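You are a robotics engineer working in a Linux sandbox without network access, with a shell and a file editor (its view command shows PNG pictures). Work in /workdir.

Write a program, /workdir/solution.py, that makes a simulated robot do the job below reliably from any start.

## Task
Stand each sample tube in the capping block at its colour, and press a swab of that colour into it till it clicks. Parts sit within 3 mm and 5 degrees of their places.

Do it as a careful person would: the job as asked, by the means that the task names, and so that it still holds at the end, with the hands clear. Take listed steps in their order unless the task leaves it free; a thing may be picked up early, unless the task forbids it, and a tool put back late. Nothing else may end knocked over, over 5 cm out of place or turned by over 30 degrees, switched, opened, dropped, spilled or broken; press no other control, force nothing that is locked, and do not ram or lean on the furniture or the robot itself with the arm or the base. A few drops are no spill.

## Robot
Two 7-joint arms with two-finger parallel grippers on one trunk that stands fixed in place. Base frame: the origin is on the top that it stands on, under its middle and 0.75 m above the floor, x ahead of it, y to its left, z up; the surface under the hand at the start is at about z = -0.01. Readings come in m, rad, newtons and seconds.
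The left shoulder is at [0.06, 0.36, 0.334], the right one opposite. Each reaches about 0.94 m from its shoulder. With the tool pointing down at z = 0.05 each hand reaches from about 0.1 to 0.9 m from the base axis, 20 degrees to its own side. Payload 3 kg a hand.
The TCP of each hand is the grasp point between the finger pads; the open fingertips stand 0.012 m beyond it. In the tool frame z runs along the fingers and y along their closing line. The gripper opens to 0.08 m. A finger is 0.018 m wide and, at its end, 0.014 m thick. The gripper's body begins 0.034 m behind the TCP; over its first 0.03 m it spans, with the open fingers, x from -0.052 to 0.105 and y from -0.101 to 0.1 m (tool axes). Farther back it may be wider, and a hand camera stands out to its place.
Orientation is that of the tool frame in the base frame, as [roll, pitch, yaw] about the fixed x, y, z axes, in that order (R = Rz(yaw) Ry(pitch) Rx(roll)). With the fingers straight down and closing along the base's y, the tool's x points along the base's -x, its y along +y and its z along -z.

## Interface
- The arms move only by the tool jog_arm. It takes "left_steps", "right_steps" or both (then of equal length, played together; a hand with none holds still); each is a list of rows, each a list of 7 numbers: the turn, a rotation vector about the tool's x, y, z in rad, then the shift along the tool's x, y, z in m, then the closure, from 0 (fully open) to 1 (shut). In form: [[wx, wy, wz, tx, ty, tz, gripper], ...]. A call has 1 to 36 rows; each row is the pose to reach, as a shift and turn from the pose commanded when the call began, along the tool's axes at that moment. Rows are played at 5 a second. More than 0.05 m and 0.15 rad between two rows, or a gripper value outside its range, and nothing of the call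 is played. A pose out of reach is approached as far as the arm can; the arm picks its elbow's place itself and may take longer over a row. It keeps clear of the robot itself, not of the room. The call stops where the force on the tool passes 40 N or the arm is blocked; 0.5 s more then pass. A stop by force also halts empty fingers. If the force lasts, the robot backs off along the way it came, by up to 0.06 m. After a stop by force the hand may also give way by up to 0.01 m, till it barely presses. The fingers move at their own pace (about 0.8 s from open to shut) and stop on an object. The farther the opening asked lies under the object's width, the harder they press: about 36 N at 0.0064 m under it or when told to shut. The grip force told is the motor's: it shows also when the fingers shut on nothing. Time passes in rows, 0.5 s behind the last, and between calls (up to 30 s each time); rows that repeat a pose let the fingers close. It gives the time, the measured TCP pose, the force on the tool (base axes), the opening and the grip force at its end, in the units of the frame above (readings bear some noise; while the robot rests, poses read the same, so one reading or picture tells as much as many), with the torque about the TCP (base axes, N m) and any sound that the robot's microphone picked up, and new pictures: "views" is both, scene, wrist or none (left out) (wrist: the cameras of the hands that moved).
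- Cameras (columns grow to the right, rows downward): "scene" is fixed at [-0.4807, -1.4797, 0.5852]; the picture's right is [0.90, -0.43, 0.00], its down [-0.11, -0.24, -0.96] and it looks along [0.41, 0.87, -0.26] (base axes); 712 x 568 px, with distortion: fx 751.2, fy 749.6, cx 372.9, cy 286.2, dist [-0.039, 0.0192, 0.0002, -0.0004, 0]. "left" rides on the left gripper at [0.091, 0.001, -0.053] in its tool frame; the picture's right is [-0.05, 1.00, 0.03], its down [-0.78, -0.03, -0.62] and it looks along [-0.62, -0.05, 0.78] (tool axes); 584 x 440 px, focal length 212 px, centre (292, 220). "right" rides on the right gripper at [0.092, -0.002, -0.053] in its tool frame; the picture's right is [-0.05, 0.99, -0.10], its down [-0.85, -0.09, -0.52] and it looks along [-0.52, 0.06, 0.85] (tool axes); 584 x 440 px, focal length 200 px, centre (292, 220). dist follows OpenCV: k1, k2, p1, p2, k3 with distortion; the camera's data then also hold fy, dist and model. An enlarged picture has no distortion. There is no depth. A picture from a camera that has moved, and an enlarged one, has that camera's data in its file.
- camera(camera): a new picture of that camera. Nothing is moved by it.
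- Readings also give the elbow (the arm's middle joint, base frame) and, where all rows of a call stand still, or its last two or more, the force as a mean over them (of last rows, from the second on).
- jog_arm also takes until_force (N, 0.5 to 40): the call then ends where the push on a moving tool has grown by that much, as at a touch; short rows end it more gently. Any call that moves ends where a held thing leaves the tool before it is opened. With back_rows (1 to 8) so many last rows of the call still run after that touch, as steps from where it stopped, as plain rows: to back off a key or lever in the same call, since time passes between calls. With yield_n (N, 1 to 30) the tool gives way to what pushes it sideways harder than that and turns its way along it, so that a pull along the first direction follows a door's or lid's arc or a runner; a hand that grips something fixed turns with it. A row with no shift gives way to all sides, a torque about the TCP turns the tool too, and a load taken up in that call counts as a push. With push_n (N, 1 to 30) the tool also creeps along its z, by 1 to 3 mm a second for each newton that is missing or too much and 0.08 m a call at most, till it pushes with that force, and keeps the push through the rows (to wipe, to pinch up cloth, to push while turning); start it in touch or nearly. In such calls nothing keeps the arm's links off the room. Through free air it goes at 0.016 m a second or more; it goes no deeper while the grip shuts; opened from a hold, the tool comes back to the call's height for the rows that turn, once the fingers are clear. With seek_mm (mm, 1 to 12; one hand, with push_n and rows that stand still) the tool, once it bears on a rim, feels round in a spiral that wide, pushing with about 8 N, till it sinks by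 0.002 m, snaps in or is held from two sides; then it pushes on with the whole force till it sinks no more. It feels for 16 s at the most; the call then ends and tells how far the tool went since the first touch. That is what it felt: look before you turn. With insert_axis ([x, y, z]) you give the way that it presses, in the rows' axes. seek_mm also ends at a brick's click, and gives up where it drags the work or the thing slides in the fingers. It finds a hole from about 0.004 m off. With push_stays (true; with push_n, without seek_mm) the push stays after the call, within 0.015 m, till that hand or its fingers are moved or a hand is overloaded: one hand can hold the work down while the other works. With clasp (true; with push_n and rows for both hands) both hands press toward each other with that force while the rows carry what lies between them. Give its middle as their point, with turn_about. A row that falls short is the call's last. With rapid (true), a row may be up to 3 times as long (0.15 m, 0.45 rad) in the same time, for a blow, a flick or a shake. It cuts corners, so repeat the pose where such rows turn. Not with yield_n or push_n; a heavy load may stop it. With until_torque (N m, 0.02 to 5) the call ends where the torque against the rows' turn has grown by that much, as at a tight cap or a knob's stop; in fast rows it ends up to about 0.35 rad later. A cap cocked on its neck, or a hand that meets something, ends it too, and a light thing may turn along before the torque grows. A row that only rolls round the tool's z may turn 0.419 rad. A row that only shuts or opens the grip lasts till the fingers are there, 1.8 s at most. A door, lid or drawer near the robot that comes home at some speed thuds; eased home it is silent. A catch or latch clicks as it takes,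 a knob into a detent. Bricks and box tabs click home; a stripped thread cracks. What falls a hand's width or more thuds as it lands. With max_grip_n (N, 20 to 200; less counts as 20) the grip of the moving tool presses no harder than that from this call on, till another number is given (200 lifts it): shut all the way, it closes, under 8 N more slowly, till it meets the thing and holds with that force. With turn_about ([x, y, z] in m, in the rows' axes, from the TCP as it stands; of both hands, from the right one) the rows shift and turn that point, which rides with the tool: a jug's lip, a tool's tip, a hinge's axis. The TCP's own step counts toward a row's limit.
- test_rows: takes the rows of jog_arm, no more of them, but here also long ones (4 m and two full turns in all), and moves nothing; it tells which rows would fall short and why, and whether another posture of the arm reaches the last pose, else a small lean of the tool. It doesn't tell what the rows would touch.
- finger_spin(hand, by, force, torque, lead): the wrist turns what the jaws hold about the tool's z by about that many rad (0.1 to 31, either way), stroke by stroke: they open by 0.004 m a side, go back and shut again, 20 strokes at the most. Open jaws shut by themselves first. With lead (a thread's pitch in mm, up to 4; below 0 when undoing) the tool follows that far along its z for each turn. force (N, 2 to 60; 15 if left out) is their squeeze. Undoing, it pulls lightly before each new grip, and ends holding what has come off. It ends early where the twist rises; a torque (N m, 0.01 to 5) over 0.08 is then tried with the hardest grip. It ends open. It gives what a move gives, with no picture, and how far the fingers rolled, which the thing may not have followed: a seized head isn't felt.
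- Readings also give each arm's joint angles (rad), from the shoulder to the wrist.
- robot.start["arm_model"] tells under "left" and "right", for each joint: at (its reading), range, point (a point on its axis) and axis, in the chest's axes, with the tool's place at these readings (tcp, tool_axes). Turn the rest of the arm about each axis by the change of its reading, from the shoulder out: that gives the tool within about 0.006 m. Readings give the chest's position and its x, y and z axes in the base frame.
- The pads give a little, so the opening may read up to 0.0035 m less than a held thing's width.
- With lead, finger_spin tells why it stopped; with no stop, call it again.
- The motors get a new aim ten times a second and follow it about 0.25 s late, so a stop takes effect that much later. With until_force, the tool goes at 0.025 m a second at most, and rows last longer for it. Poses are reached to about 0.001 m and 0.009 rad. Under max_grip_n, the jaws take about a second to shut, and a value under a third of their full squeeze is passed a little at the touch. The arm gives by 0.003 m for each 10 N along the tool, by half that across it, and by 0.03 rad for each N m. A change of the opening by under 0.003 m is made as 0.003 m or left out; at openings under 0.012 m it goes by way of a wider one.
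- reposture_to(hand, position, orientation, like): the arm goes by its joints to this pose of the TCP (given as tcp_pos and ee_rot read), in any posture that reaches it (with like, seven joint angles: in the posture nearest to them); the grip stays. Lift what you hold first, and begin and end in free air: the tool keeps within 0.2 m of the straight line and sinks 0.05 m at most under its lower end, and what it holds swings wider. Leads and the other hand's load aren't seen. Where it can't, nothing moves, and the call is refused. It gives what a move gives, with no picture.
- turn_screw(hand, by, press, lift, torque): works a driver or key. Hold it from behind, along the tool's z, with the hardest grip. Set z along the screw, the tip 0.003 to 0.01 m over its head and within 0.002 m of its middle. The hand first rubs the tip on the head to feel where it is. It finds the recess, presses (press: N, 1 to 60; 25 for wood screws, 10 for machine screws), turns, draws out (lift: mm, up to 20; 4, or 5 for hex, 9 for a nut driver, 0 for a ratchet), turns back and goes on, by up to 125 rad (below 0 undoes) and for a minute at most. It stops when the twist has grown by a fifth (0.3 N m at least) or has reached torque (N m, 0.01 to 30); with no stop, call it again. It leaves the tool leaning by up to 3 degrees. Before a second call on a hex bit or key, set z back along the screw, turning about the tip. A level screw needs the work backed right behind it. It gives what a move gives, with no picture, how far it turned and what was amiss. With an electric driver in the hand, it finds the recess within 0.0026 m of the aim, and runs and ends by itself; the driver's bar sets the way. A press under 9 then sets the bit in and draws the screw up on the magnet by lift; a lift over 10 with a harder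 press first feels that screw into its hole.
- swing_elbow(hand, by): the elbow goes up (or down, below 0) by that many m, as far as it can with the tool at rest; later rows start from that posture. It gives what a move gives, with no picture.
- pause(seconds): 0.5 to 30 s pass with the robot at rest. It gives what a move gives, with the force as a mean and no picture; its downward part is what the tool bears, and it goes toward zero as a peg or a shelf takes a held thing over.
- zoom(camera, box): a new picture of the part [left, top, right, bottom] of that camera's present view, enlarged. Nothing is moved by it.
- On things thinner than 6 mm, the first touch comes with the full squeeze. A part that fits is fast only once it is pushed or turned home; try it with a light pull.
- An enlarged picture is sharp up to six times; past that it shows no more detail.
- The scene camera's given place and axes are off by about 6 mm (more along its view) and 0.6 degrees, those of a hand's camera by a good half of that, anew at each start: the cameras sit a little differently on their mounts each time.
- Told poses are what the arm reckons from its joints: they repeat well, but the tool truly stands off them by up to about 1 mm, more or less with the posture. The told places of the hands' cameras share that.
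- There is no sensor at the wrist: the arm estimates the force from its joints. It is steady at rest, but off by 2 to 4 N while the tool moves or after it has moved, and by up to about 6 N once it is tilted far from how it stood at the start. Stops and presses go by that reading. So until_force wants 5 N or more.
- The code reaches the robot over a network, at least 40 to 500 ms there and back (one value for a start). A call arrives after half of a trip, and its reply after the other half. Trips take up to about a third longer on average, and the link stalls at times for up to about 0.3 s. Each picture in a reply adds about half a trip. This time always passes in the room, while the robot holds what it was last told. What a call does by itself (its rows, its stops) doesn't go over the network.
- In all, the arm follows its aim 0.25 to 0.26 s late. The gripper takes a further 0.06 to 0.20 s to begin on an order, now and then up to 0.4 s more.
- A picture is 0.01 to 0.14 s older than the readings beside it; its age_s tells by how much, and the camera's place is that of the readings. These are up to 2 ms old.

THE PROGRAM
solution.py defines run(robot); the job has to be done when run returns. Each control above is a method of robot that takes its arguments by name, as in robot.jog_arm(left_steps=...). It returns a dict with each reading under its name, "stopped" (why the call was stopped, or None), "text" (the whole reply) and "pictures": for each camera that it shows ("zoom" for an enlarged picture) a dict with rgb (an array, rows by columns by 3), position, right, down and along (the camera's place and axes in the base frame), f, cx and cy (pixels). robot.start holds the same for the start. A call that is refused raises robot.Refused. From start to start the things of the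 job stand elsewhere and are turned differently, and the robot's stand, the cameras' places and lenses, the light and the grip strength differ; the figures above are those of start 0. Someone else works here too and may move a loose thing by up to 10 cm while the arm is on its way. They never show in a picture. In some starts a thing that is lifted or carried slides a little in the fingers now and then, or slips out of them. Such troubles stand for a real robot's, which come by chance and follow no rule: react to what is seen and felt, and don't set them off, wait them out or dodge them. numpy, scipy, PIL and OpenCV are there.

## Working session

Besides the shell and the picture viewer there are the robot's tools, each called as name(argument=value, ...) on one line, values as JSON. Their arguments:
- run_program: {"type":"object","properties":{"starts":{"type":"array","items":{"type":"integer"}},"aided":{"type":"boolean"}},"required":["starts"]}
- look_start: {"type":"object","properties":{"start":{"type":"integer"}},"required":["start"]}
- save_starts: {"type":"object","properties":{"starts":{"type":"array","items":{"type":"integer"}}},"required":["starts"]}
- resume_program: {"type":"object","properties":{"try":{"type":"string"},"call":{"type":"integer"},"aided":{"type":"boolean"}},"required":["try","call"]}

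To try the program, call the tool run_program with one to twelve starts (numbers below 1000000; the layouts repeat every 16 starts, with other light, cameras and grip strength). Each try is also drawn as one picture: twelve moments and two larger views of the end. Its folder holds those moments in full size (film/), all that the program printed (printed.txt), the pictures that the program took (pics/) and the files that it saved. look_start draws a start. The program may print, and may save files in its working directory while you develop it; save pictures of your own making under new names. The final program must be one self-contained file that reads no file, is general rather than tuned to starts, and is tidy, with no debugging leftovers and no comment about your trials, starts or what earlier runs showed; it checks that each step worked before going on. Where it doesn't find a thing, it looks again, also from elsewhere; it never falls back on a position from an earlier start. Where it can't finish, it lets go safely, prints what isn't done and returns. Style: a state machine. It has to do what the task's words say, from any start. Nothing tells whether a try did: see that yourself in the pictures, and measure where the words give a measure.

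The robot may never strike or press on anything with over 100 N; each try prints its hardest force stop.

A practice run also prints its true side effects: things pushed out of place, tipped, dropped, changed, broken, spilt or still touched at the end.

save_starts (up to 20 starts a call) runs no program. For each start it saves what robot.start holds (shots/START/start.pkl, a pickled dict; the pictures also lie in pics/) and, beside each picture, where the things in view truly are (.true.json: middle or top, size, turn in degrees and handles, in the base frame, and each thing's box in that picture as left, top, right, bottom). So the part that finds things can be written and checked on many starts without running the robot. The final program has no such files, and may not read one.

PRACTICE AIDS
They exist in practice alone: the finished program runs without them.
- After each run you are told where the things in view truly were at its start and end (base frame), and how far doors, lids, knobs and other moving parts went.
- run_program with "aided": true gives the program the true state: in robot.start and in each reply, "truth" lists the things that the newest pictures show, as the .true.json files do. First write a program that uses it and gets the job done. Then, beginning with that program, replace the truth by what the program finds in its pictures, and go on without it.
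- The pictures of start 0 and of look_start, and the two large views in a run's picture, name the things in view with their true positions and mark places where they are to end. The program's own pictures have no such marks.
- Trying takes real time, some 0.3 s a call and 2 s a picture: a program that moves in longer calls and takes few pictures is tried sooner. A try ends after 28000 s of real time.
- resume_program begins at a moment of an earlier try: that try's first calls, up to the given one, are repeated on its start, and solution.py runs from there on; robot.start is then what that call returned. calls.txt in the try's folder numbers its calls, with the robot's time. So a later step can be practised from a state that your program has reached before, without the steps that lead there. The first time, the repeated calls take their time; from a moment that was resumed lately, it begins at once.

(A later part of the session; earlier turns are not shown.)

```bash
cd /workdir && cat src/10_geometry.py && sed -n 1,420p src/20_vision.py
```

```text
"""Stand each sample tube in the capping block at its colour and click a swab into it.

The job is a state machine (see Job). It finds the block, calibrates both hand cameras on
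it, surveys the table, and then moves one part at a time: first the tubes, then the swabs.
Every step is checked by sight, force or sound before the next one begins.
Lengths are in metres, angles in radians and forces in newtons.
"""

import contextlib
import enum
import itertools
import re
from collections import Counter
from dataclasses import dataclass, field, replace
from typing import NamedTuple

import cv2
import numpy as np
from scipy import ndimage
from scipy.optimize import least_squares
from scipy.spatial.transform import Rotation

# ----------------------------------------------------------------------------------------
# The things of the job
# ----------------------------------------------------------------------------------------

COLOURS = ("red", "green", "blue")  # a colour is the index of its channel in a picture
UP = np.array([0.0, 0.0, 1.0])

HOLE_COUNT = 6
HOLE_PITCH = 0.040
BLOCK_HEIGHT = 0.036
PATCH_SIZE = (0.026, 0.016)  # the colour patch beside a hole: along and across the block
PATCH_OFFSET = 0.026

PART_RADIUS = 0.009
LABEL_SPAN = (0.008, 0.0633)  # depths under a tube's mouth
CAP_LENGTH = 0.025           # depths under a swab's top
PLUG_END = 0.033
STICK_END = 0.094
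PLUG_RADIUS = 0.0064


class Kind(NamedTuple):
    name: str
    length: float
    painted: tuple        # the depths between which it is coloured
    grip_depths: tuple    # of the TCP under its top, the firmest first
    spare_depths: tuple   # where it can also be gripped when it lies
    racked_top: float     # heights over the table
    seated_top: float
    holder_height: float
    engagement: float     # how deep its widest stretch goes into its seat


TUBE = Kind("tube", 0.100, LABEL_SPAN, (0.021, 0.013), (0.05, 0.082), 0.106, 0.106, 0.028, 0.030)
SWAB = Kind("swab", 0.110, (0.0, CAP_LENGTH), (0.012,), (), 0.127, 0.131, 0.102, 0.008)


def unit(vectors):
    return vectors / np.maximum(np.linalg.norm(vectors, axis=-1, keepdims=True), 1e-12)


def wrap(angle):
    return (angle + np.pi) % (2 * np.pi) - np.pi


def bearing(vector):
    return np.arctan2(vector[1], vector[0])


def level(angle):
    """The level unit vector with this bearing."""
    return np.array([np.cos(angle), np.sin(angle), 0.0])


def at_height(point, z):
    return np.array([point[0], point[1], z])


def flat_distance(a, b):
    return np.linalg.norm((a - b)[..., :2], axis=-1)


def angle_between(a, b):
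    return np.arccos(np.clip(a @ b, -1.0, 1.0))


def ramp(value, zero, one):
    return np.clip((value - zero) / (one - zero), 0.0, 1.0)


def softened(residuals):
    """Residuals for a least-squares fit in which the large ones count for little."""
    return np.sign(residuals) * np.sqrt(np.log1p(np.square(residuals)))


@dataclass(eq=False)
class Part:
    """A tube or a swab: the middle of its upper end, and its axis from the foot to there."""

    kind: Kind
    colour: int
    top: np.ndarray
    axis: np.ndarray = field(default_factory=UP.copy)

    def at(self, depth):
        return self.top - depth * self.axis

    @property
    def foot(self):
        return self.at(self.kind.length)

    @property
    def tilt(self):
        return angle_between(self.axis, UP)

    @property
    def fallen(self):
        return self.tilt > 0.35

    @property
    def upright(self):
        return self.tilt < 0.05

    def __str__(self):
        return f"{COLOURS[self.colour]} {self.kind.name}"


class Block(NamedTuple):
    """The capping block: the middle of its row of holes, and the bearing of that row."""

    centre: np.ndarray
    yaw: float
    colours: tuple

    @property
    def along(self):
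        return level(self.yaw)

    @property
    def across(self):
        """From the patches to the holes."""
        return level(self.yaw + np.pi / 2)

    @property
    def table(self):
        return self.centre[2] - BLOCK_HEIGHT

    def hole(self, slot):
        return self.centre + (slot - (HOLE_COUNT - 1) / 2) * HOLE_PITCH * self.along

    def patch(self, slot):
        return self.hole(slot) - PATCH_OFFSET * self.across

    def slot_at(self, place):
        return next((slot for slot in range(HOLE_COUNT) if flat_distance(place, self.hole(slot)) < 0.015), None)

    def nudged(self, change):
        return Block(self.centre + change[:3], self.yaw + change[3], self.colours)


class Pose(NamedTuple):
    """A place of the TCP; the columns of axes are the tool's x, y and z."""

    position: np.ndarray
    axes: np.ndarray

    @classmethod
    def downward(cls, position, heading, lean=0.0):
        """The camera looks toward the heading, and a positive lean swings the tips that way."""
        turn = Rotation.from_euler("ZY", [heading, -lean]).as_matrix()
        return cls(np.array(position, float), turn * [-1.0, 1.0, -1.0])

    @property
    def heading(self):
        return wrap(bearing(self.axes[:, 1]) - np.pi / 2)

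    @property
    def lean(self):
        return np.arctan2(self.axes[:, 2] @ level(self.heading), -self.axes[2, 2])

    def shifted(self, shift):
        return Pose(self.position + shift, self.axes)

    def at_height(self, z):
        return Pose(at_height(self.position, z), self.axes)

    def to_base(self, part):
        return replace(part, top=self.position + self.axes @ part.top, axis=self.axes @ part.axis)

    def to_tool(self, part):
        return replace(part, top=(part.top - self.position) @ self.axes, axis=part.axis @ self.axes)


# ----------------------------------------------------------------------------------------
# Cameras and pictures
# ----------------------------------------------------------------------------------------

def purity(rgb):
    """How purely red, green and blue each pixel is, whatever its brightness."""
    r, g, b = np.moveaxis(rgb, -1, 0)
    excess = np.stack([r - np.maximum(g, b) - abs(g - b) / 2,
                       g - np.maximum(r, b) - abs(r - b) / 2,
                       b - np.maximum(r, g)], axis=-1)
    return np.maximum(excess, 0) / (np.maximum(rgb, 0) + 10)


def tint_of(rgb, blur):
    """Each pixel's colour without its brightness."""
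    levels = np.log(cv2.GaussianBlur(rgb, (0, 0), blur) + 8)
    return levels - levels.mean(axis=2, keepdims=True)


def sample(image, pixels, outside=0.0):
    """The image's values at a 2-D array of pixel positions."""
    pixels = pixels.astype(np.float32)
    return cv2.remap(image, pixels[..., 0], pixels[..., 1], cv2.INTER_LINEAR,
                     borderMode=cv2.BORDER_CONSTANT, borderValue=(outside,) * 3)


class View:
    """A picture with its geometry, corrected by what is known of its camera's mounting."""

    def __init__(self, picture, camera):
        self.camera = camera
        self.rgb = picture["rgb"].astype(np.float32)
        self.size = np.array(self.rgb.shape[1::-1])
        self.focal = picture["f"]
        self.middle = np.array([picture["cx"], picture["cy"]])
        self.told_eye = np.array(picture["position"], float)
        self.told_axes = np.array([picture["right"], picture["down"], picture["along"]], float)
        pure = purity(cv2.GaussianBlur(self.rgb, (0, 0), 0.7))
        self.paint = ramp(pure, np.float32([0.22, 0.16, 0.13]), np.float32([0.42, 0.30, 0.28]))

    @property
    def eye(self):
        return self.told_eye + self.camera.shift @ self.told_axes

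    @property
    def station(self):
        """The same for all views taken from one place."""
        return tuple(self.told_eye.round(2))

    def project(self, points):
        local = (points - self.eye) @ (self.camera.turn @ self.told_axes).T
        return self.middle + self.focal * local[..., :2] / np.maximum(local[..., 2:], 1e-3)

    def on_level(self, pixels, z):
        """Where the rays of these pixels meet the height z."""
        local = np.c_[(pixels - self.middle) / self.focal, np.ones(len(pixels))]
        rays = local @ (self.camera.turn @ self.told_axes)
        return self.eye + rays * (z - self.eye[2]) / np.minimum(rays[:, 2:], -1e-3)

    def shows(self, pixels):
        return np.all((pixels >= 0) & (pixels <= self.size - 1), axis=-1)

    def scale(self, point):
        """Pixels to the metre at this point."""
        return self.focal / max((point - self.eye) @ self.told_axes[2], 1e-3)

    def paint_at(self, points, outside=0.0):
        return sample(self.paint, self.project(points), outside)


class Camera:
    """The scene camera, or the camera of a hand whose pose is given by mount()."""

    MAX_ZOOM = 5.0

    def __init__(self, robot, name, mount=lambda: Pose(np.zeros(3), np.eye(3))):
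        self.robot = robot
        self.name = name
        self.mount = mount
        self.correct(np.zeros(6))
        self.first_pose = mount()
        self.first_view = View(robot.start["pictures"][name], self)

    def correct(self, error):
        self.turn = Rotation.from_rotvec(error[:3]).as_matrix()
        self.shift = np.array(error[3:])

    def take(self, low=-np.inf, high=np.inf):
        """A picture of the box between two pixels; by default of the whole field."""
        size = self.first_view.size
        low, high = np.clip(low, 0, size), np.clip(high, 0, size)
        half = size / 2 * max(np.max((high - low) / size), 1 / self.MAX_ZOOM)
        middle = np.clip((low + high) / 2, half, size - half)
        box = [int(round(edge)) for edge in (*(middle - half), *(middle + half))]
        return View(self.robot.zoom(camera=self.name, box=box)["pictures"]["zoom"], self)

    def look_at(self, points, margin):
        """A picture that is just large enough for these points and a margin round them."""
        around = np.array(points)[:, None] + margin * np.r_[np.eye(3), -np.eye(3)]
        pose = self.mount()
        local = (around.reshape(-1, 3) - pose.position) @ pose.axes
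        pixels = self.first_view.project(self.first_pose.position + local @ self.first_pose.axes.T)
        return self.take(pixels.min(axis=0), pixels.max(axis=0))


# ----------------------------------------------------------------------------------------
# Fitting the outlines of coloured shapes
# ----------------------------------------------------------------------------------------

def border(points, tangent, outward, colour):
    """Rows of an outline: a point, the outline's direction there, the way out, the colour."""
    zeros = np.zeros_like(points)
    return np.c_[points, zeros + tangent, zeros + outward, zeros[:, 0] + colour]


def block_outline(block):
    steps = np.linspace(-0.35, 0.35, 4)[:, None]
    long_side, short_side = PATCH_SIZE[0] * block.along, PATCH_SIZE[1] * block.across
    return np.vstack([
        border(block.patch(slot) + sign * out / 2 + steps * side, unit(side), sign * unit(out), colour)
        for slot, colour in enumerate(block.colours)
        for out, side in ((long_side, short_side), (short_side, long_side))
        for sign in (1, -1)])


def part_outline(part, eye, fallen=False, gripped=False):
    """The outline of a tube's label or a swab's cap, as seen from the eye."""
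    offset = eye - part.top
    aside = offset - part.axis * (offset @ part.axis)
    front = unit(aside)
    side = np.cross(part.axis, front)

    def arc(depth, radius, outward, gap=0.0):
        angles = np.linspace(-1.1, 1.1, 15)
        angles = angles[abs(angles) >= gap, None]
        spokes = np.cos(angles) * front + np.sin(angles) * side
        tangents = np.cos(angles) * side - np.sin(angles) * front
        return border(part.at(depth) + radius * spokes, tangents, outward * part.axis, part.colour)

    def flanks(depths, radius=PART_RADIUS):
        graze = min(radius / np.linalg.norm(aside), 1.0)
        normals = [graze * front + sign * np.sqrt(1 - graze ** 2) * side for sign in (1, -1)]
        return [border(part.at(depths[:, None]) + radius * normal, part.axis, normal, part.colour)
                for normal in normals]

    if part.kind is TUBE:
        # Only the label's two ends are coloured all round; between them it has a white field.
        upper, lower = LABEL_SPAN
        band = np.linspace(0.001, 0.003, 3)
        return np.vstack([arc(upper, PART_RADIUS, 1), arc(lower, PART_RADIUS, -1),
                          *flanks(np.r_[upper + band, lower - band])])
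    plug = [arc(CAP_LENGTH, PART_RADIUS, -1, gap=0.9), arc(PLUG_END - 0.0015, PLUG_RADIUS, -1)]
    if gripped:
        # So near the camera the cap's top may glare, and its sides mirror the pads.
        return np.vstack([*plug, *flanks(CAP_LENGTH - np.array([0.0005, 0.0015]))])
    bevel = 0.0005
    crown = arc(bevel, np.copysign(PART_RADIUS - bevel, -(offset @ part.axis)), 1)
    lower_end = plug if fallen else [arc(CAP_LENGTH, PART_RADIUS, -1)]
    return np.vstack([crown, *lower_end, *flanks(np.linspace(0.003, CAP_LENGTH - 0.002, 10))])


def trace(view, outline, reach):
    """Seeks the colour's edge within reach (pixels) of each outline point.

    Gives the edges' pixels, the normals along which they were sought, and which were found.
    """
    points = outline[:, :3]
    pixels = view.project(points)
    normals = unit(view.project(points + 1e-4 * outline[:, 3:6]) - pixels)[:, ::-1] * [1, -1]
    outward = view.project(points + 1e-4 * outline[:, 6:9]) - pixels
    normals *= np.sign(np.sum(outward * normals, axis=1, keepdims=True))

    offsets = np.arange(-reach - 4, reach + 4.01, 0.5)
    spots = pixels[:, None] + offsets[:, None] * normals[:, None]
    profiles = sample(view.rgb, spots)
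    rows = np.arange(len(points))
    slope = np.linalg.norm(ndimage.gaussian_filter1d(profiles, 1.5, axis=1, order=1), axis=2)
    pure = purity(ndimage.gaussian_filter1d(profiles, 1.5, axis=1))[rows, :, outline[:, 9].astype(int)]
    drop = np.roll(pure, 5, axis=1) - np.roll(pure, -5, axis=1)
    peaks = (slope >= np.roll(slope, 1, axis=1)) & (slope > np.roll(slope, -1, axis=1))
    strength = slope * np.minimum(drop, 0.3) * (peaks & (drop > 0.1) & (abs(offsets) <= reach))

    best = strength.argmax(axis=1)
    found = (strength[rows, best] > 0) & view.shows(spots).all(axis=1)
    before, peak, after = (slope[rows, best + step] for step in (-1, 0, 1))
    distance = offsets[best] + 0.25 * (after - before) / np.maximum(2 * peak - before - after, 1e-6)
    return pixels + (distance * found)[:, None] * normals, normals, found


def fit_outline(views, outline_of, spread, reach):
    """The change, of about the given spread, that lays outline_of(change, view) on the edges.

    Edges are first sought within reach (metres). Also gives, for each view, the share of the
    outline that lies on an edge in the end.
    """
    spread = np.array(spread)
    change = np.zeros(len(spread))

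    def gaps(change, view, edges):
        pixels, normals, found = edges
        return np.sum((view.project(outline_of(change, view)[:, :3]) - pixels) * normals, axis=1)[found]

    def misfit(change, traced):
        scaled = np.concatenate([gaps(change, view, edges) / width for view, edges, width in traced])
        return np.r_[softened(scaled), change / spread]

    scales = [view.scale(outline_of(change, view)[:, :3].mean(axis=0)) for view in views]
    for fraction in (1.0, 0.5, 0.2, 0.0):
        traced = []
        for view, scale in zip(views, scales):
            pixels = np.clip(max(fraction * reach, 0.0007) * scale, 2.5, 40)
            traced.append((view, trace(view, outline_of(change, view), pixels), pixels / 5))
        change = least_squares(misfit, change, x_scale=spread, args=(traced,), max_nfev=12).x
    return change, [np.sum(abs(gaps(change, view, edges)) < max(1.2, 0.0005 * scale)) / len(edges[2])
                    for (view, edges, _), scale in zip(traced, scales)]


def fit_part(views, part, shift, tip, reach=0.003):
    """The part as the views show it, and how well each view agrees.

    It is expected to have shifted by about shift (x, y, z) and tipped by about tip.
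    """
    def nudged(change):
        axis = unit(part.axis + change[3:] - part.axis * (change[3:] @ part.axis))
        return replace(part, top=part.top + change[:3], axis=axis)

    change, shares = fit_outline(views, lambda change, view: part_outline(nudged(change), view.eye, part.fallen),
                                 [*shift, *np.broadcast_to(tip, 3)], reach)
    return nudged(change), shares


def outline_contrast(view, outline, gap):
    """How much more of its colour lies just inside the outline than just outside it."""
    step = gap * outline[:, 6:9]
    inside, outside = view.paint_at(np.array([outline[:, :3] - step, outline[:, :3] + step]))
    return np.mean((inside - outside)[np.arange(len(outline)), outline[:, 9].astype(int)])


def part_contrast(view, part, gap):
    return outline_contrast(view, part_outline(part, view.eye, part.fallen), gap)


# ----------------------------------------------------------------------------------------
# Finding things
# ----------------------------------------------------------------------------------------

WORK_AREA = np.array([[-0.05, -0.75], [0.80, 0.75]])
LEAST_SUPPORT = 0.4  # shares of a part's outline that lie on edges in the views
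CLEAR_SUPPORT = 0.65


def in_work_area(points):
    return np.all((points[..., :2] > WORK_AREA[0]) & (points[..., :2] < WORK_AREA[1]), axis=-1)


def level_grid(low, high, step, z):
    xs, ys = np.arange(low[0], high[0], step), np.arange(low[1], high[1], step)
    return np.stack([*np.meshgrid(xs, ys, indexing="ij"), np.full((len(xs), len(ys)), z)], axis=-1)


def find_patches(view, z):
    """Places and colours of the blobs that could be patches of the block at the height z."""
    places, colours = [], []
    for colour in range(len(COLOURS)):
        mask = (view.paint[..., colour] > 0.5).astype(np.uint8)
        _, _, stats, middles = cv2.connectedComponentsWithStats(mask)
        for pixel_count, middle in zip(stats[1:, cv2.CC_STAT_AREA], middles[1:]):
            if pixel_count < 8:
                continue
            place, right, below = view.on_level(middle + np.array([[0, 0], [1, 0], [0, 1]]), z)
            area = pixel_count * abs(np.cross(right - place, below - place)[2])
            if in_work_area(place) and 0.45 < area / np.prod(PATCH_SIZE) < 1.6:
                places.append(place)
                colours.append(colour)
    return np.array(places), np.array(colours)


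def find_block(view, z):
    """The block, where the view shows its whole row of patches at about the height z."""
    places, colours = find_patches(view, z)
    best_error, block = 0.004, None
    for first, last in itertools.permutations(places, 2):
        row = last - first
        across = np.cross(UP, unit(row))
        # The patches lie on the side of the holes that faces the worker.
        if across[0] < 0 or abs(np.linalg.norm(row) / (HOLE_COUNT - 1) / HOLE_PITCH - 1) > 0.12:
            continue
        distances = flat_distance(np.linspace(first, last, HOLE_COUNT)[:, None], places)
        error = distances.min(axis=1).max()
        if error < best_error:
            best_error = error
            block = Block((first + last) / 2 + PATCH_OFFSET * across, bearing(row),
                          tuple(int(colour) for colour in colours[distances.argmin(axis=1)]))
    return block


def calibrate_on_block(camera, views, block):
    """Corrects the camera's mounting so that all views agree on the block, and gives that."""
    def outline_of(change, _):
        camera.correct(change[4:])
        return block_outline(block.nudged(change))

    change, shares = fit_outline(views, outline_of, [0.02] * 3 + [0.1] + [0.003] * 3 + [0.003] * 3, 0.010)
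    camera.correct(change[4:])
    return block.nudged(change), shares


def colour_clusters(view, table):
    """Boxes (pixels) round the largest groups of coloured things in the work area."""
    rows, columns = np.nonzero(view.paint.max(axis=2) > 0.8)
    near = in_work_area(view.on_level(np.c_[columns, rows], table + 0.06))
    mask = np.zeros(view.rgb.shape[:2], np.uint8)
    mask[rows[near], columns[near]] = 1
    count, groups, stats, _ = cv2.connectedComponentsWithStats(cv2.dilate(mask, np.ones((25, 25), np.uint8)))
    weights = np.bincount(groups[mask > 0], minlength=count)
    return [(stats[group, :2], stats[group, :2] + stats[group, 2:4])
            for group in np.argsort(-weights)[:6] if weights[group] >= 12]


def upright_score(view, kind, tops):
    """For a grid of places: how much each colour looks like an upright part with its top there."""
    front = unit((view.eye - tops) * [1, 1, 0])
    side = np.cross(UP, front)

    def paint(depth, angle, radius=PART_RADIUS, outside=0.0):
        spoke = np.cos(angle) * front + np.sin(angle) * side
        return view.paint_at(tops - depth * UP + radius * spoke, outside)

    def end(depth, inward):
        return np.mean([paint(depth + inward, angle) - paint(depth - inward, angle, outside=1.0)
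                        for angle in (-0.9, 0.0, 0.9)], axis=0)

    def flanks(depth):
        return np.min([paint(depth, angle, 0.007) - paint(depth, angle, 0.012, 1.0) / 2
                       for angle in (-1.3, 1.3)], axis=0)

    if kind is TUBE:
        upper, lower = LABEL_SPAN
        body = np.max([paint((upper + lower) / 2, angle) for angle in (-1.1, 0.0, 1.1)], axis=0)
        return (2 * end(upper, 0.002) + end(lower, -0.002) + body / 2 + flanks(upper + 0.003) / 2) / 4
    crown = np.mean([paint(0.0, angle, 0.006) - paint(0.0, angle, 0.012, 1.0)
                     for angle in (2.2, np.pi, -2.2)], axis=0)
    return (crown + end(CAP_LENGTH, -0.003) + flanks(0.012)) / 3 * paint(0.0, 0.0, 0.0)


def clearest(views, part):
    """The three views that show the part best."""
    showing = [view for view in views if view.shows(view.project(part.top))]
    return sorted(showing, key=lambda view: -part_contrast(view, part, 0.002))[:3]


def confirm(views, guess, height=0.0005, tip=0.001):
    """Fits a guessed part in the views that show it; gives it with its support, 0 to 1."""
    showing = clearest(views, guess)
    if len(showing) < 2:
        return guess, 0.0
    part, _ = fit_part(showing, guess, (0.003, 0.003, height), tip)
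    shares = sorted(fit_part([view], part, (0.001, 0.001, 0.0002), 0.002, reach=0.002)[1][0] for view in showing)
    return part, np.mean(shares[-2:])


def find_upright(views, kind, z):
    """The parts of this kind that stand upright with their tops at the height z."""
    step = 0.0015
    grid = level_grid(*WORK_AREA, step, z)
    scores = {}
    for view in views:
        coarse = view.paint_at(grid[::4, ::4] - 0.012 * UP).max(axis=2) > 0.5
        for window in ndimage.find_objects(ndimage.label(ndimage.binary_dilation(coarse, iterations=4))[0]):
            window = tuple(slice(4 * span.start, 4 * span.stop) for span in window)
            score = cv2.dilate(upright_score(view, kind, grid[window]), np.ones((3, 3), np.uint8))
            best = scores.setdefault(view.station, np.zeros(grid.shape, np.float32))
            best[window] = np.maximum(best[window], score)
    if len(scores) < 2:
        return []
    votes = cv2.blur(np.sum(np.square(list(scores.values())), axis=0), (3, 3))
    strongest = votes.max(axis=2)
    peaks = np.argwhere((strongest == ndimage.maximum_filter(strongest, 15)) & (strongest > 0.5))
    parts = []
    for i, j in sorted(peaks, key=lambda peak: -strongest[tuple(peak)])[:3 * HOLE_COUNT]:
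        guess = Part(kind, int(votes[i, j].argmax()), grid[i, j])
        if all(flat_distance(guess.top, other.top) > 2 * PART_RADIUS for other in parts):
            part, support = confirm(views, guess)
            log("cand", guess, guess.top, round(float(strongest[i, j]), 2), part.top, round(support, 2))  #DEV
            if support > (LEAST_SUPPORT if kind is TUBE else CLEAR_SUPPORT):
                parts.append(part)
    return parts


def unexplained(view, colour, block, known):
    """The blobs of this colour, filled in, that belong neither to the block nor to a known part."""
    mask = (view.paint[..., colour] > 0.4).astype(np.uint8)
    shapes = [(block.patch(slot) - 0.006 * block.along, block.patch(slot) + 0.006 * block.along)
              for slot in range(HOLE_COUNT) if block.colours[slot] == colour]
    shapes += [tuple(map(part.at, part.kind.painted)) for part in known if part.colour == colour]
    for ends in shapes:
        pixels = view.project(np.array(ends))
        if view.shows(pixels).any():
            cv2.line(mask, *pixels.round().astype(int).tolist(), 0, int(0.025 * view.scale(ends[0])) + 1)
    for contour in cv2.findContours(mask, cv2.RETR_EXTERNAL, cv2.CHAIN_APPROX_SIMPLE)[0]:
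        cv2.fillConvexPoly(mask, cv2.convexHull(contour), 1)
    return cv2.GaussianBlur(mask.astype(np.float32), (0, 0), view.focal / 250)


def summed_over_stations(views, values):
    best = {}
    for view, value in zip(views, values):
        best[view.station] = np.maximum(best.get(view.station, 0.0), value)
    return np.sum(np.square(list(best.values())), axis=0)


def cylinder_score(view, mask, middles, axes, length):
    """How well a coloured cylinder with each of these middles and axes fills a blob of the mask."""
    sights = unit(view.eye - middles)
    sides = unit(np.cross(axes, sights))
    lengthwise = np.cross(sights, sides)
    bulge = PART_RADIUS * abs(np.sum(axes * sights, axis=1, keepdims=True))

    def rim(gap):
        flanks = [middles + along * length * axes + sign * (PART_RADIUS + gap) * sides
```

```bash
cd /workdir && sed -n 420,600p src/20_vision.py && cat src/30_arm.py
```

```text
        flanks = [middles + along * length * axes + sign * (PART_RADIUS + gap) * sides
                  for along in (-0.4, 0.0, 0.4) for sign in (1, -1)]
        ends = [middles + sign * (length / 2 * axes + (bulge + gap) * lengthwise) for sign in (1, -1)]
        return sample(mask, view.project(np.array(flanks + 2 * ends))).mean(axis=0)

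    return rim(-0.003) - rim(0.003)


def tail_contrast(view, part):
    """How much the part's uncoloured end stands out from what lies beside it."""
    depths = np.linspace(part.kind.painted[1] + 0.016, part.kind.length - 0.004, 12)[:, None]
    side = unit(np.cross(part.axis, view.eye - part.top))
    offsets = np.linspace(-0.014, 0.014, 29)[:, None, None]
    levels = np.log(sample(view.rgb, view.project(part.at(depths) + offsets * side)) + 8)
    contrast = np.min([np.linalg.norm(levels[6:-6] - levels[edge], axis=2) for edge in (0, -1)], axis=0)
    return np.median(contrast.max(axis=0))


def right_way_round(views, part):
    """The part, or the one that has the same coloured stretch but points the other way."""
    ways = [part, replace(part, top=part.at(sum(part.kind.painted)), axis=-part.axis)]
    if abs(part.axis[2]) > 0.85:
        return max(ways, key=lambda way: way.axis[2])
    showing = clearest(views, part)
    return max(ways, key=lambda way: sum(tail_contrast(view, way) for view in showing))


def fill_blobs(views, masks, middle, length, freedom):
    """The middle and axis of the cylinder near this middle that best fills the masks' blobs.

    The axis has only those components (x, y, z) for which freedom is 1.
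    """
    random, axis = np.random.default_rng(0), np.zeros(3)
    for spread in (1.0, 0.6, 0.3, 0.15, 0.08):
        middles = middle + random.normal(0, 0.01 * spread, (4000, 3))
        axes = unit((axis + random.normal(0, 0.7 * spread, (4000, 3))) * freedom)
        best = summed_over_stations(views, [cylinder_score(view, mask, middles, axes, length)
                                            for view, mask in zip(views, masks)]).argmax()
        middle, axis = middles[best], axes[best]
    return middle, axis


def find_stray(views, kind, colour, block, known):
    """A part of this kind and colour that stands, lies or leans anywhere, and its support."""
    masks = [unexplained(view, colour, block, known) for view in views]
    grids = np.array([level_grid(*WORK_AREA, 0.005, block.table + z) for z in np.arange(PART_RADIUS, 0.14, 0.007)])
    votes = ndimage.uniform_filter(np.array([
        summed_over_stations(views, [sample(mask, view.project(grid)) for view, mask in zip(views, masks)])
        for grid in grids]), 3)
    found = [(None, 0.0)]
    for _ in range(4):
        peak = grids[np.unravel_index(votes.argmax(), votes.shape)]
        log("  peak", peak, round(float(votes.max()), 2))  #DEV
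        votes[np.linalg.norm(grids - peak, axis=-1) < 0.035] = 0
        # Standing and lying are likelier than leaning.
        for freedom, weight in (((0, 0, 1), 1.0), ((1, 1, 0), 1.0), ((1, 1, 1), 0.9)):
            middle, axis = fill_blobs(views, masks, peak, kind.painted[1] - kind.painted[0], freedom)
            part = Part(kind, colour, middle + np.mean(kind.painted) * axis, axis)
            for _ in range(3):
                part, support = confirm(views, right_way_round(views, part), 0.003, (0.1, 0.1, 0.005 + 0.1 * freedom[2]))
                if support < 0.15:
                    break
            log("  stray", freedom, part, part.top, part.axis, round(support, 2))  #DEV
            if min(part.top[2], part.foot[2] + 0.015) > block.table:
                found.append((part, weight * support))
        if max(support for _, support in found) > CLEAR_SUPPORT:
            break
    return max(found, key=lambda fit: fit[1])


def relocate(view, part):
    """A part that rests within a few millimetres of where it was, or None."""
    offsets = itertools.product(np.linspace(-0.006, 0.006, 7), repeat=2)
    guess = max((replace(part, top=part.top + (x, y, 0)) for x, y in offsets),
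                key=lambda shifted: part_contrast(view, shifted, 0.0015))
    tip = 0.03 if not part.upright else 0.01 if part.kind is TUBE else 0.002
    fits = [fit_part([view], start, (0.003, 0.003, 0.0003), tip) for start in (part, guess)]
    seen, (share,) = max(fits, key=lambda fit: fit[1])
    log("  upright", round(share, 2))  #DEV
    return seen if share > LEAST_SUPPORT else None


def locate_block(view, block):
    """The block as this one view shows it, which takes out the arm's own small errors."""
    change, _ = fit_outline([view], lambda change, _: block_outline(block.nudged(change)),
                            (0.001, 0.001, 0.0001, 0.0005), 0.003)
    return block.nudged(change)


def stick_end(view, swab, depth):
    """The pixel at which a swab's stick, followed from this depth on, meets its cotton; None if unclear."""
    root, start, expected = view.project(swab.at(np.array([[CAP_LENGTH / 2], [depth], [STICK_END]])))
    line = start + np.linspace(0, 3, 330)[:, None] * (expected - start)
    pixels = line + np.linspace(-0.07, 0.07, 29)[:, None, None] * (line - root)[:, ::-1] * [1, -1]
    tints = sample(tint_of(view.rgb, 0.8), pixels)
    wood = np.median(tints[12:17, :28], axis=(0, 1))
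    likeness = 1 - 2 * ramp(np.linalg.norm(tints - wood, axis=2), 0.045, 0.1)
    runs = ndimage.uniform_filter1d(np.cumsum(likeness, axis=1), 3, axis=0)
    # The stick ends at the first marked drop; other sticks may lie in line beyond it.
    runs[np.logical_or.accumulate(runs < np.maximum.accumulate(runs, axis=1) - 6, axis=1)] = 0
    slant, end = np.unravel_index(runs.argmax(), runs.shape)
    log("  stick", round(runs[slant, end] / (end + 1), 2), slant, end)  #DEV
    clear = runs[slant, end] > max(0.5 * end, 30) and end + 8 < len(line) and view.shows(pixels[slant, end + 8])
    return pixels[slant, end] if clear else None


def regripped(held, change):
    """The held part (tool frame) slid along itself, shifted in x and y, and turned about x and y."""
    turn = Rotation.from_rotvec([change[3], change[4], 0]).as_matrix()
    return replace(held, top=turn @ held.at(change[0]) + (change[1], change[2], 0), axis=turn @ held.axis)


def locate_held(view, pose, held):
    """How a part sits between the pads (tool frame), given how it sat before; None if unseen."""
    def outline(part):
        return part_outline(pose.to_base(part), view.eye, gripped=True)

    def fit(slides, shifts, turns):
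        guess = max((regripped(held, change) for change in itertools.product(slides, shifts, [0], [0], turns)),
                    key=lambda part: outline_contrast(view, outline(part), 0.0015))
        spread = (0.002, 0.0005, 0.0005, 0.004, 0.01) if held.kind is TUBE else (0.002, 0.0002, 0.0005, 0.002, 0.002)
        change, (share,) = fit_outline([view], lambda change, _: outline(regripped(guess, change)), spread, 0.002)
        return regripped(guess, change), share

    slides = np.arange(-0.016, 0.03, 0.001)
    seen, share = max(fit([0], [0], [0]), fit(slides, [0], [0]), key=lambda found: found[1])
    log("  held share", round(share, 2))  #DEV
    if share < 0.5:
        seen, share = fit(slides, [-0.004, 0, 0.004], np.arange(-0.4, 0.41, 0.08))
        log("  held share", round(share, 2))  #DEV
    return seen if share >= 0.5 else None


def aim_of_swab(view, pose, held):
    """The held swab (tool frame) turned so that its stick ends where the view shows it.

    Gives the swab as it is where its cap hides the stick, and None where the stick is unclear.
    """
    def pixels(change, depths=(PLUG_END, STICK_END)):
        return view.project(pose.to_base(regripped(held, (change[0], 0, 0, 0, change[1]))).at(np.c_[list(depths)]))

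    swab = pose.to_base(held)
    offset = view.eye - swab.top
    height, distance = offset @ swab.axis, np.linalg.norm(np.cross(swab.axis, offset))
    hidden = (PLUG_END + height) * distance / max(distance - PLUG_RADIUS, 1e-3) - height
    if hidden > STICK_END - 0.03:
        return held
    end = stick_end(view, swab, max(hidden, PLUG_END) + 0.003)
    if end is None:
        return None
    plug, near, far = pixels((0, 0), (PLUG_END, STICK_END, STICK_END + 0.005))

    def misfit(change):
        return np.r_[((pixels(change) - [plug, end]) / [[1], [np.linalg.norm(far - near)]]).ravel(),
                     softened(change[1] / 0.05)]

    slide, turn = least_squares(misfit, np.zeros(2), x_scale=(0.001, 0.01)).x
    return regripped(held, (slide, 0, 0, 0, turn))


def bare_table(view, block):
    """Which pixels have the colour that the table has round the block."""
    tint = tint_of(view.rgb, 1.2)
    around = level_grid(block.centre - 0.15, block.centre + 0.15, 0.01, block.table)
    pixels = view.project(around)
    samples = sample(tint, pixels)[view.shows(pixels)]
    if len(samples) < 50:
        return np.zeros(tint.shape[:2], np.float32)
    strength = np.linalg.norm(samples, axis=1)
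    reference = np.median(samples[strength >= np.percentile(strength, 40)], axis=0)
    return (np.linalg.norm(tint - reference, axis=2) < 0.55 * np.linalg.norm(reference)).astype(np.float32)


# ----------------------------------------------------------------------------------------
# Arms
# ----------------------------------------------------------------------------------------

CARRY_HEIGHT = 0.265  # of the TCP: a held part passes over all other parts
ROOM_HEIGHT = 0.34    # of the TCP: the hand passes over all that stands on the table
WORK_OPENING = 0.030
FLANGE_LENGTH = 0.207  # from the TCP back to the last joint but one


class Setback(Exception):
    """A step did not work out."""


class Arm:
    """One arm with its gripper, its camera and its latest readings."""

    FULL_OPENING = 0.08
    MAX_ROWS = 36
    PARK_RADIUS = 0.30
    PARK_HEIGHT = 0.75
    PARK_JOINTS = (-0.47, 0.0, 1.39, 0.0, 2.22, 0.0)  # from the second joint on

    def __init__(self, robot, name):
        self.robot = robot
        self.name = name
        self.side = 1 if name == "left" else -1
        self.readings = robot.start
        chest = np.array(robot.start["chest position"])
        model = robot.start["arm_model"][name]
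        self.shoulder = chest + model["point"][0]
        self.swivel_sign = np.sign(model["axis"][0][2])
        self.opening = self.width
        self.clicked = False
        self.first_bearing = bearing(self.pose.position - self.shoulder)
        self.camera = Camera(robot, name, lambda: self.pose)

    def reading(self, what):
        return np.array(self.readings[f"{self.name}_{what}"])

    @property
    def pose(self):
        return Pose(self.reading("tcp_pos"), Rotation.from_euler("xyz", self.reading("ee_rot")).as_matrix())

    @property
    def width(self):
        return float(self.reading("grip_width"))

    @property
    def facing(self):
        """The bearing that the first joint is turned to."""
        return self.swivel_sign * self.reading("joint angles")[0]

    @property
    def elbow_drift(self):
        """How far the elbow stands beside the upright plane through the shoulder and the wrist."""
        wrist = self.pose.position - FLANGE_LENGTH * self.pose.axes[:, 2]
        return abs((self.reading("elbow") - self.shoulder) @ level(bearing(wrist - self.shoulder) + np.pi / 2))

    @property
    def holding(self):
        return self.opening == 0 and abs(self.width - 2 * PART_RADIUS) < 0.005

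    def polar(self, pose):
        """A pose as radius and bearing from the shoulder, height, twist and lean of the hand."""
        outward = bearing(pose.position - self.shoulder)
        easiest = -self.side * np.pi / 4
        twist = easiest + wrap(pose.heading - outward - easiest)
        return np.array([flat_distance(pose.position, self.shoulder), outward, pose.position[2], twist, pose.lean])

    def from_polar(self, radius, outward, z, twist=0.0, lean=0.0):
        return Pose.downward(at_height(self.shoulder + radius * level(outward), z), outward + twist, lean)

    def sweep(self, start, goal):
        """Poses on a way round the arm's own base, with a soft start and a soft end."""
        first, last = self.polar(start), self.polar(goal)
        span = last - first
        length = np.linalg.norm([span[0], span[1] * max(first[0], last[0]), span[2]])
        turn = np.hypot(span[1] + span[3], span[4])
        count = int(np.ceil(max(length / 0.028, turn / 0.085, 1)))
        fractions = (1 - np.cos(np.pi * np.arange(1, count) / count)) / 2
        return [self.from_polar(*(first + fraction * span)) for fraction in fractions] + [goal]

    def route(self, start, goal, height):
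        """Poses straight up to at least this height, across, and straight down."""
        corners = [start, start.at_height(max(start.position[2], height)),
                   goal.at_height(max(goal.position[2], height)), goal]
        legs = [self.sweep(a, b) for a, b in itertools.pairwise(corners)
                if np.linalg.norm(self.row(a, b)) > 1e-3]
        return [pose for leg in legs for pose in leg] or [goal]

    @staticmethod
    def row(start, goal):
        turn = Rotation.from_matrix(start.axes.T @ goal.axes).as_rotvec()
        return np.r_[turn, (goal.position - start.position) @ start.axes]

    def steps(self, poses):
        closure = float(np.clip(1 - self.opening / self.FULL_OPENING, 0, 1))
        start, turn, rows = self.pose, np.zeros(3), []
        for pose in poses:
            row = self.row(start, pose)
            # Past half a turn, the rotation vector has to go on the same way round.
            turn = min(row[:3], row[:3] - 2 * np.pi * unit(row[:3]), key=lambda way: np.linalg.norm(way - turn))
            rows.append([*map(float, turn), *map(float, row[3:]), closure])
        return {f"{self.name}_steps": rows}

    def reachable_share(self, poses):
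        """The share of these poses, from the first on, that the arm could pass from where it is."""
        picks = np.unique(np.linspace(len(poses) - 1, 0, self.MAX_ROWS).round().astype(int))
        try:
            reply = self.robot.test_rows(**self.steps([poses[pick] for pick in picks]))
        except self.robot.Refused:
            return 0.0
        shortfall = re.search(r"fall short\D*(\d+)", reply["text"])
        if shortfall: log("test", self.name, len(picks), reply["text"][:260])  #DEV
        return picks[int(shortfall[1]) - 1] / len(poses) if shortfall else 1.0

    def jog(self, poses, **options):
        self.readings = self.robot.jog_arm(**self.steps(poses), **options)
        self.clicked |= bool(re.search("snap|click", str(self.readings.get("heard"))))
        return self.readings

    def follow(self, poses):
        """Passes these poses through free air."""
        stopped = self.jog(poses)["stopped"]
        miss = self.row(self.pose, poses[-1])
        if stopped or np.linalg.norm(miss[3:]) > 0.006 or np.linalg.norm(miss[:3]) > 0.03:
            raise Setback(stopped or f"the {self.name} hand fell short")

    def travel(self, poses):
        """Follows a long way in stretches, between which the elbow is kept from drifting aside."""
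        while poses:
            twist, start = self.polar(self.pose)[3], self.pose
            within = itertools.takewhile(
                lambda pose: abs(self.polar(pose)[3] - twist) < 1.3 and np.linalg.norm(self.row(start, pose)[:3]) < 2.6,
                poses[1:self.MAX_ROWS])
            stretch = [poses[0], *within]
            poses = poses[len(stretch):]
            self.follow(stretch)
            if self.elbow_drift > 0.055:
                self.readings = self.robot.swing_elbow(hand=self.name, by=0.1)
                log("  drift", round(self.elbow_drift, 3))  #DEV

    def settle(self, goal):
        """Closes in on a goal that is near."""
        for _ in range(3):
            miss = goal.position - self.pose.position
            tipped = angle_between(goal.axes[:, 2], self.pose.axes[:, 2])
            if np.linalg.norm(miss * [1, 1, 0.4]) < 0.0008 and tipped < 0.01:
                return
            self.follow(self.sweep(self.pose, goal))

    def shift(self, shift):
        self.follow(self.sweep(self.pose, self.pose.shifted(shift)))

    def line(self, shift, step):
        count = int(np.clip(np.ceil(np.linalg.norm(shift) / step), 1, self.MAX_ROWS))
        start = self.pose
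        return [start.shifted(shift * (row + 1) / count) for row in range(count)]

    def ease(self, shift):
        self.follow(self.line(shift, 0.004))

    def feel(self, shift, force, step):
        """Moves in short steps until the push has grown by this force; tells whether it has."""
        return self.jog(self.line(shift, step), until_force=force)["stopped"] is not None

    def press(self, force):
        """Presses straight down bit by bit, up to this force or just past a click, and eases off."""
        start, unloaded = self.pose.position, self.reading("force")[2]
        commanded = start
        for _ in range(15):
            home = self.clicked
            step = (start - self.pose.position) * [0.4, 0.4, 0.0] - 0.0015 * UP
            commanded = commanded + step
            stopped = self.jog([self.pose.shifted(step)])["stopped"]
            if stopped:
                return
            if home or self.reading("force")[2] - unloaded > force or start[2] - self.pose.position[2] > 0.007:
                break
        self.jog([self.pose.shifted(self.pose.position - commanded)])

    def seek(self, force):
        """Feels round in a spiral for the way down, and pushes on with this force."""
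        self.jog([self.pose] * 2, push_n=force, seek_mm=3, insert_axis=(-UP @ self.pose.axes).tolist())

    def grip(self, opening):
        self.opening = opening
        self.jog([self.pose] * 2)

    def let_go(self, table):
        """Lowers what it still holds until that touches, opens, and rises clear of the parts."""
        if self.holding:
            self.feel((table + 0.015 - self.pose.position[2]) * UP, 6.0, 0.005)
        if self.opening == 0:
            self.grip(WORK_OPENING)
        if self.pose.position[2] < 0.17:
            self.shift((0.18 - self.pose.position[2]) * UP)

    def park(self, facing):
        """Stands tall over its own base, out of the other arm's way."""
        radius, outward, z, twist, lean = self.polar(self.pose)
        if z > self.PARK_HEIGHT - 0.01 and abs(self.facing - facing) < 0.15:
            return
        goal = self.from_polar(self.PARK_RADIUS, facing, self.PARK_HEIGHT)
        inward = np.clip(radius, 0.32, 0.5)
        forward = outward + np.clip(self.first_bearing - outward, -0.4, 0.4)
        for over in (self.from_polar(inward, forward, max(z, ROOM_HEIGHT), twist, lean / 2),
                     self.from_polar(inward, outward, max(z, ROOM_HEIGHT), twist, lean)):
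            for height in (CARRY_HEIGHT, min(z + 0.04, CARRY_HEIGHT), z):
                poses = self.route(self.pose, over, height) + self.sweep(over, goal)
                if self.reachable_share(poses) == 1:
                    self.travel(poses)
                    self.straighten(goal, facing)
                    return
        raise Setback(f"the {self.name} arm finds no way up")

    def straighten(self, pose, facing):
        """Brings the parked arm's elbow back into the upright plane through its hand, if it can."""
        if abs(self.facing - facing) < 0.1:
            return
        with contextlib.suppress(self.robot.Refused):
            self.readings = self.robot.reposture_to(
                hand=self.name, position=pose.position.tolist(),
                orientation=Rotation.from_matrix(pose.axes).as_euler("xyz").tolist(),
                like=[float(self.swivel_sign * facing), *self.PARK_JOINTS])
```

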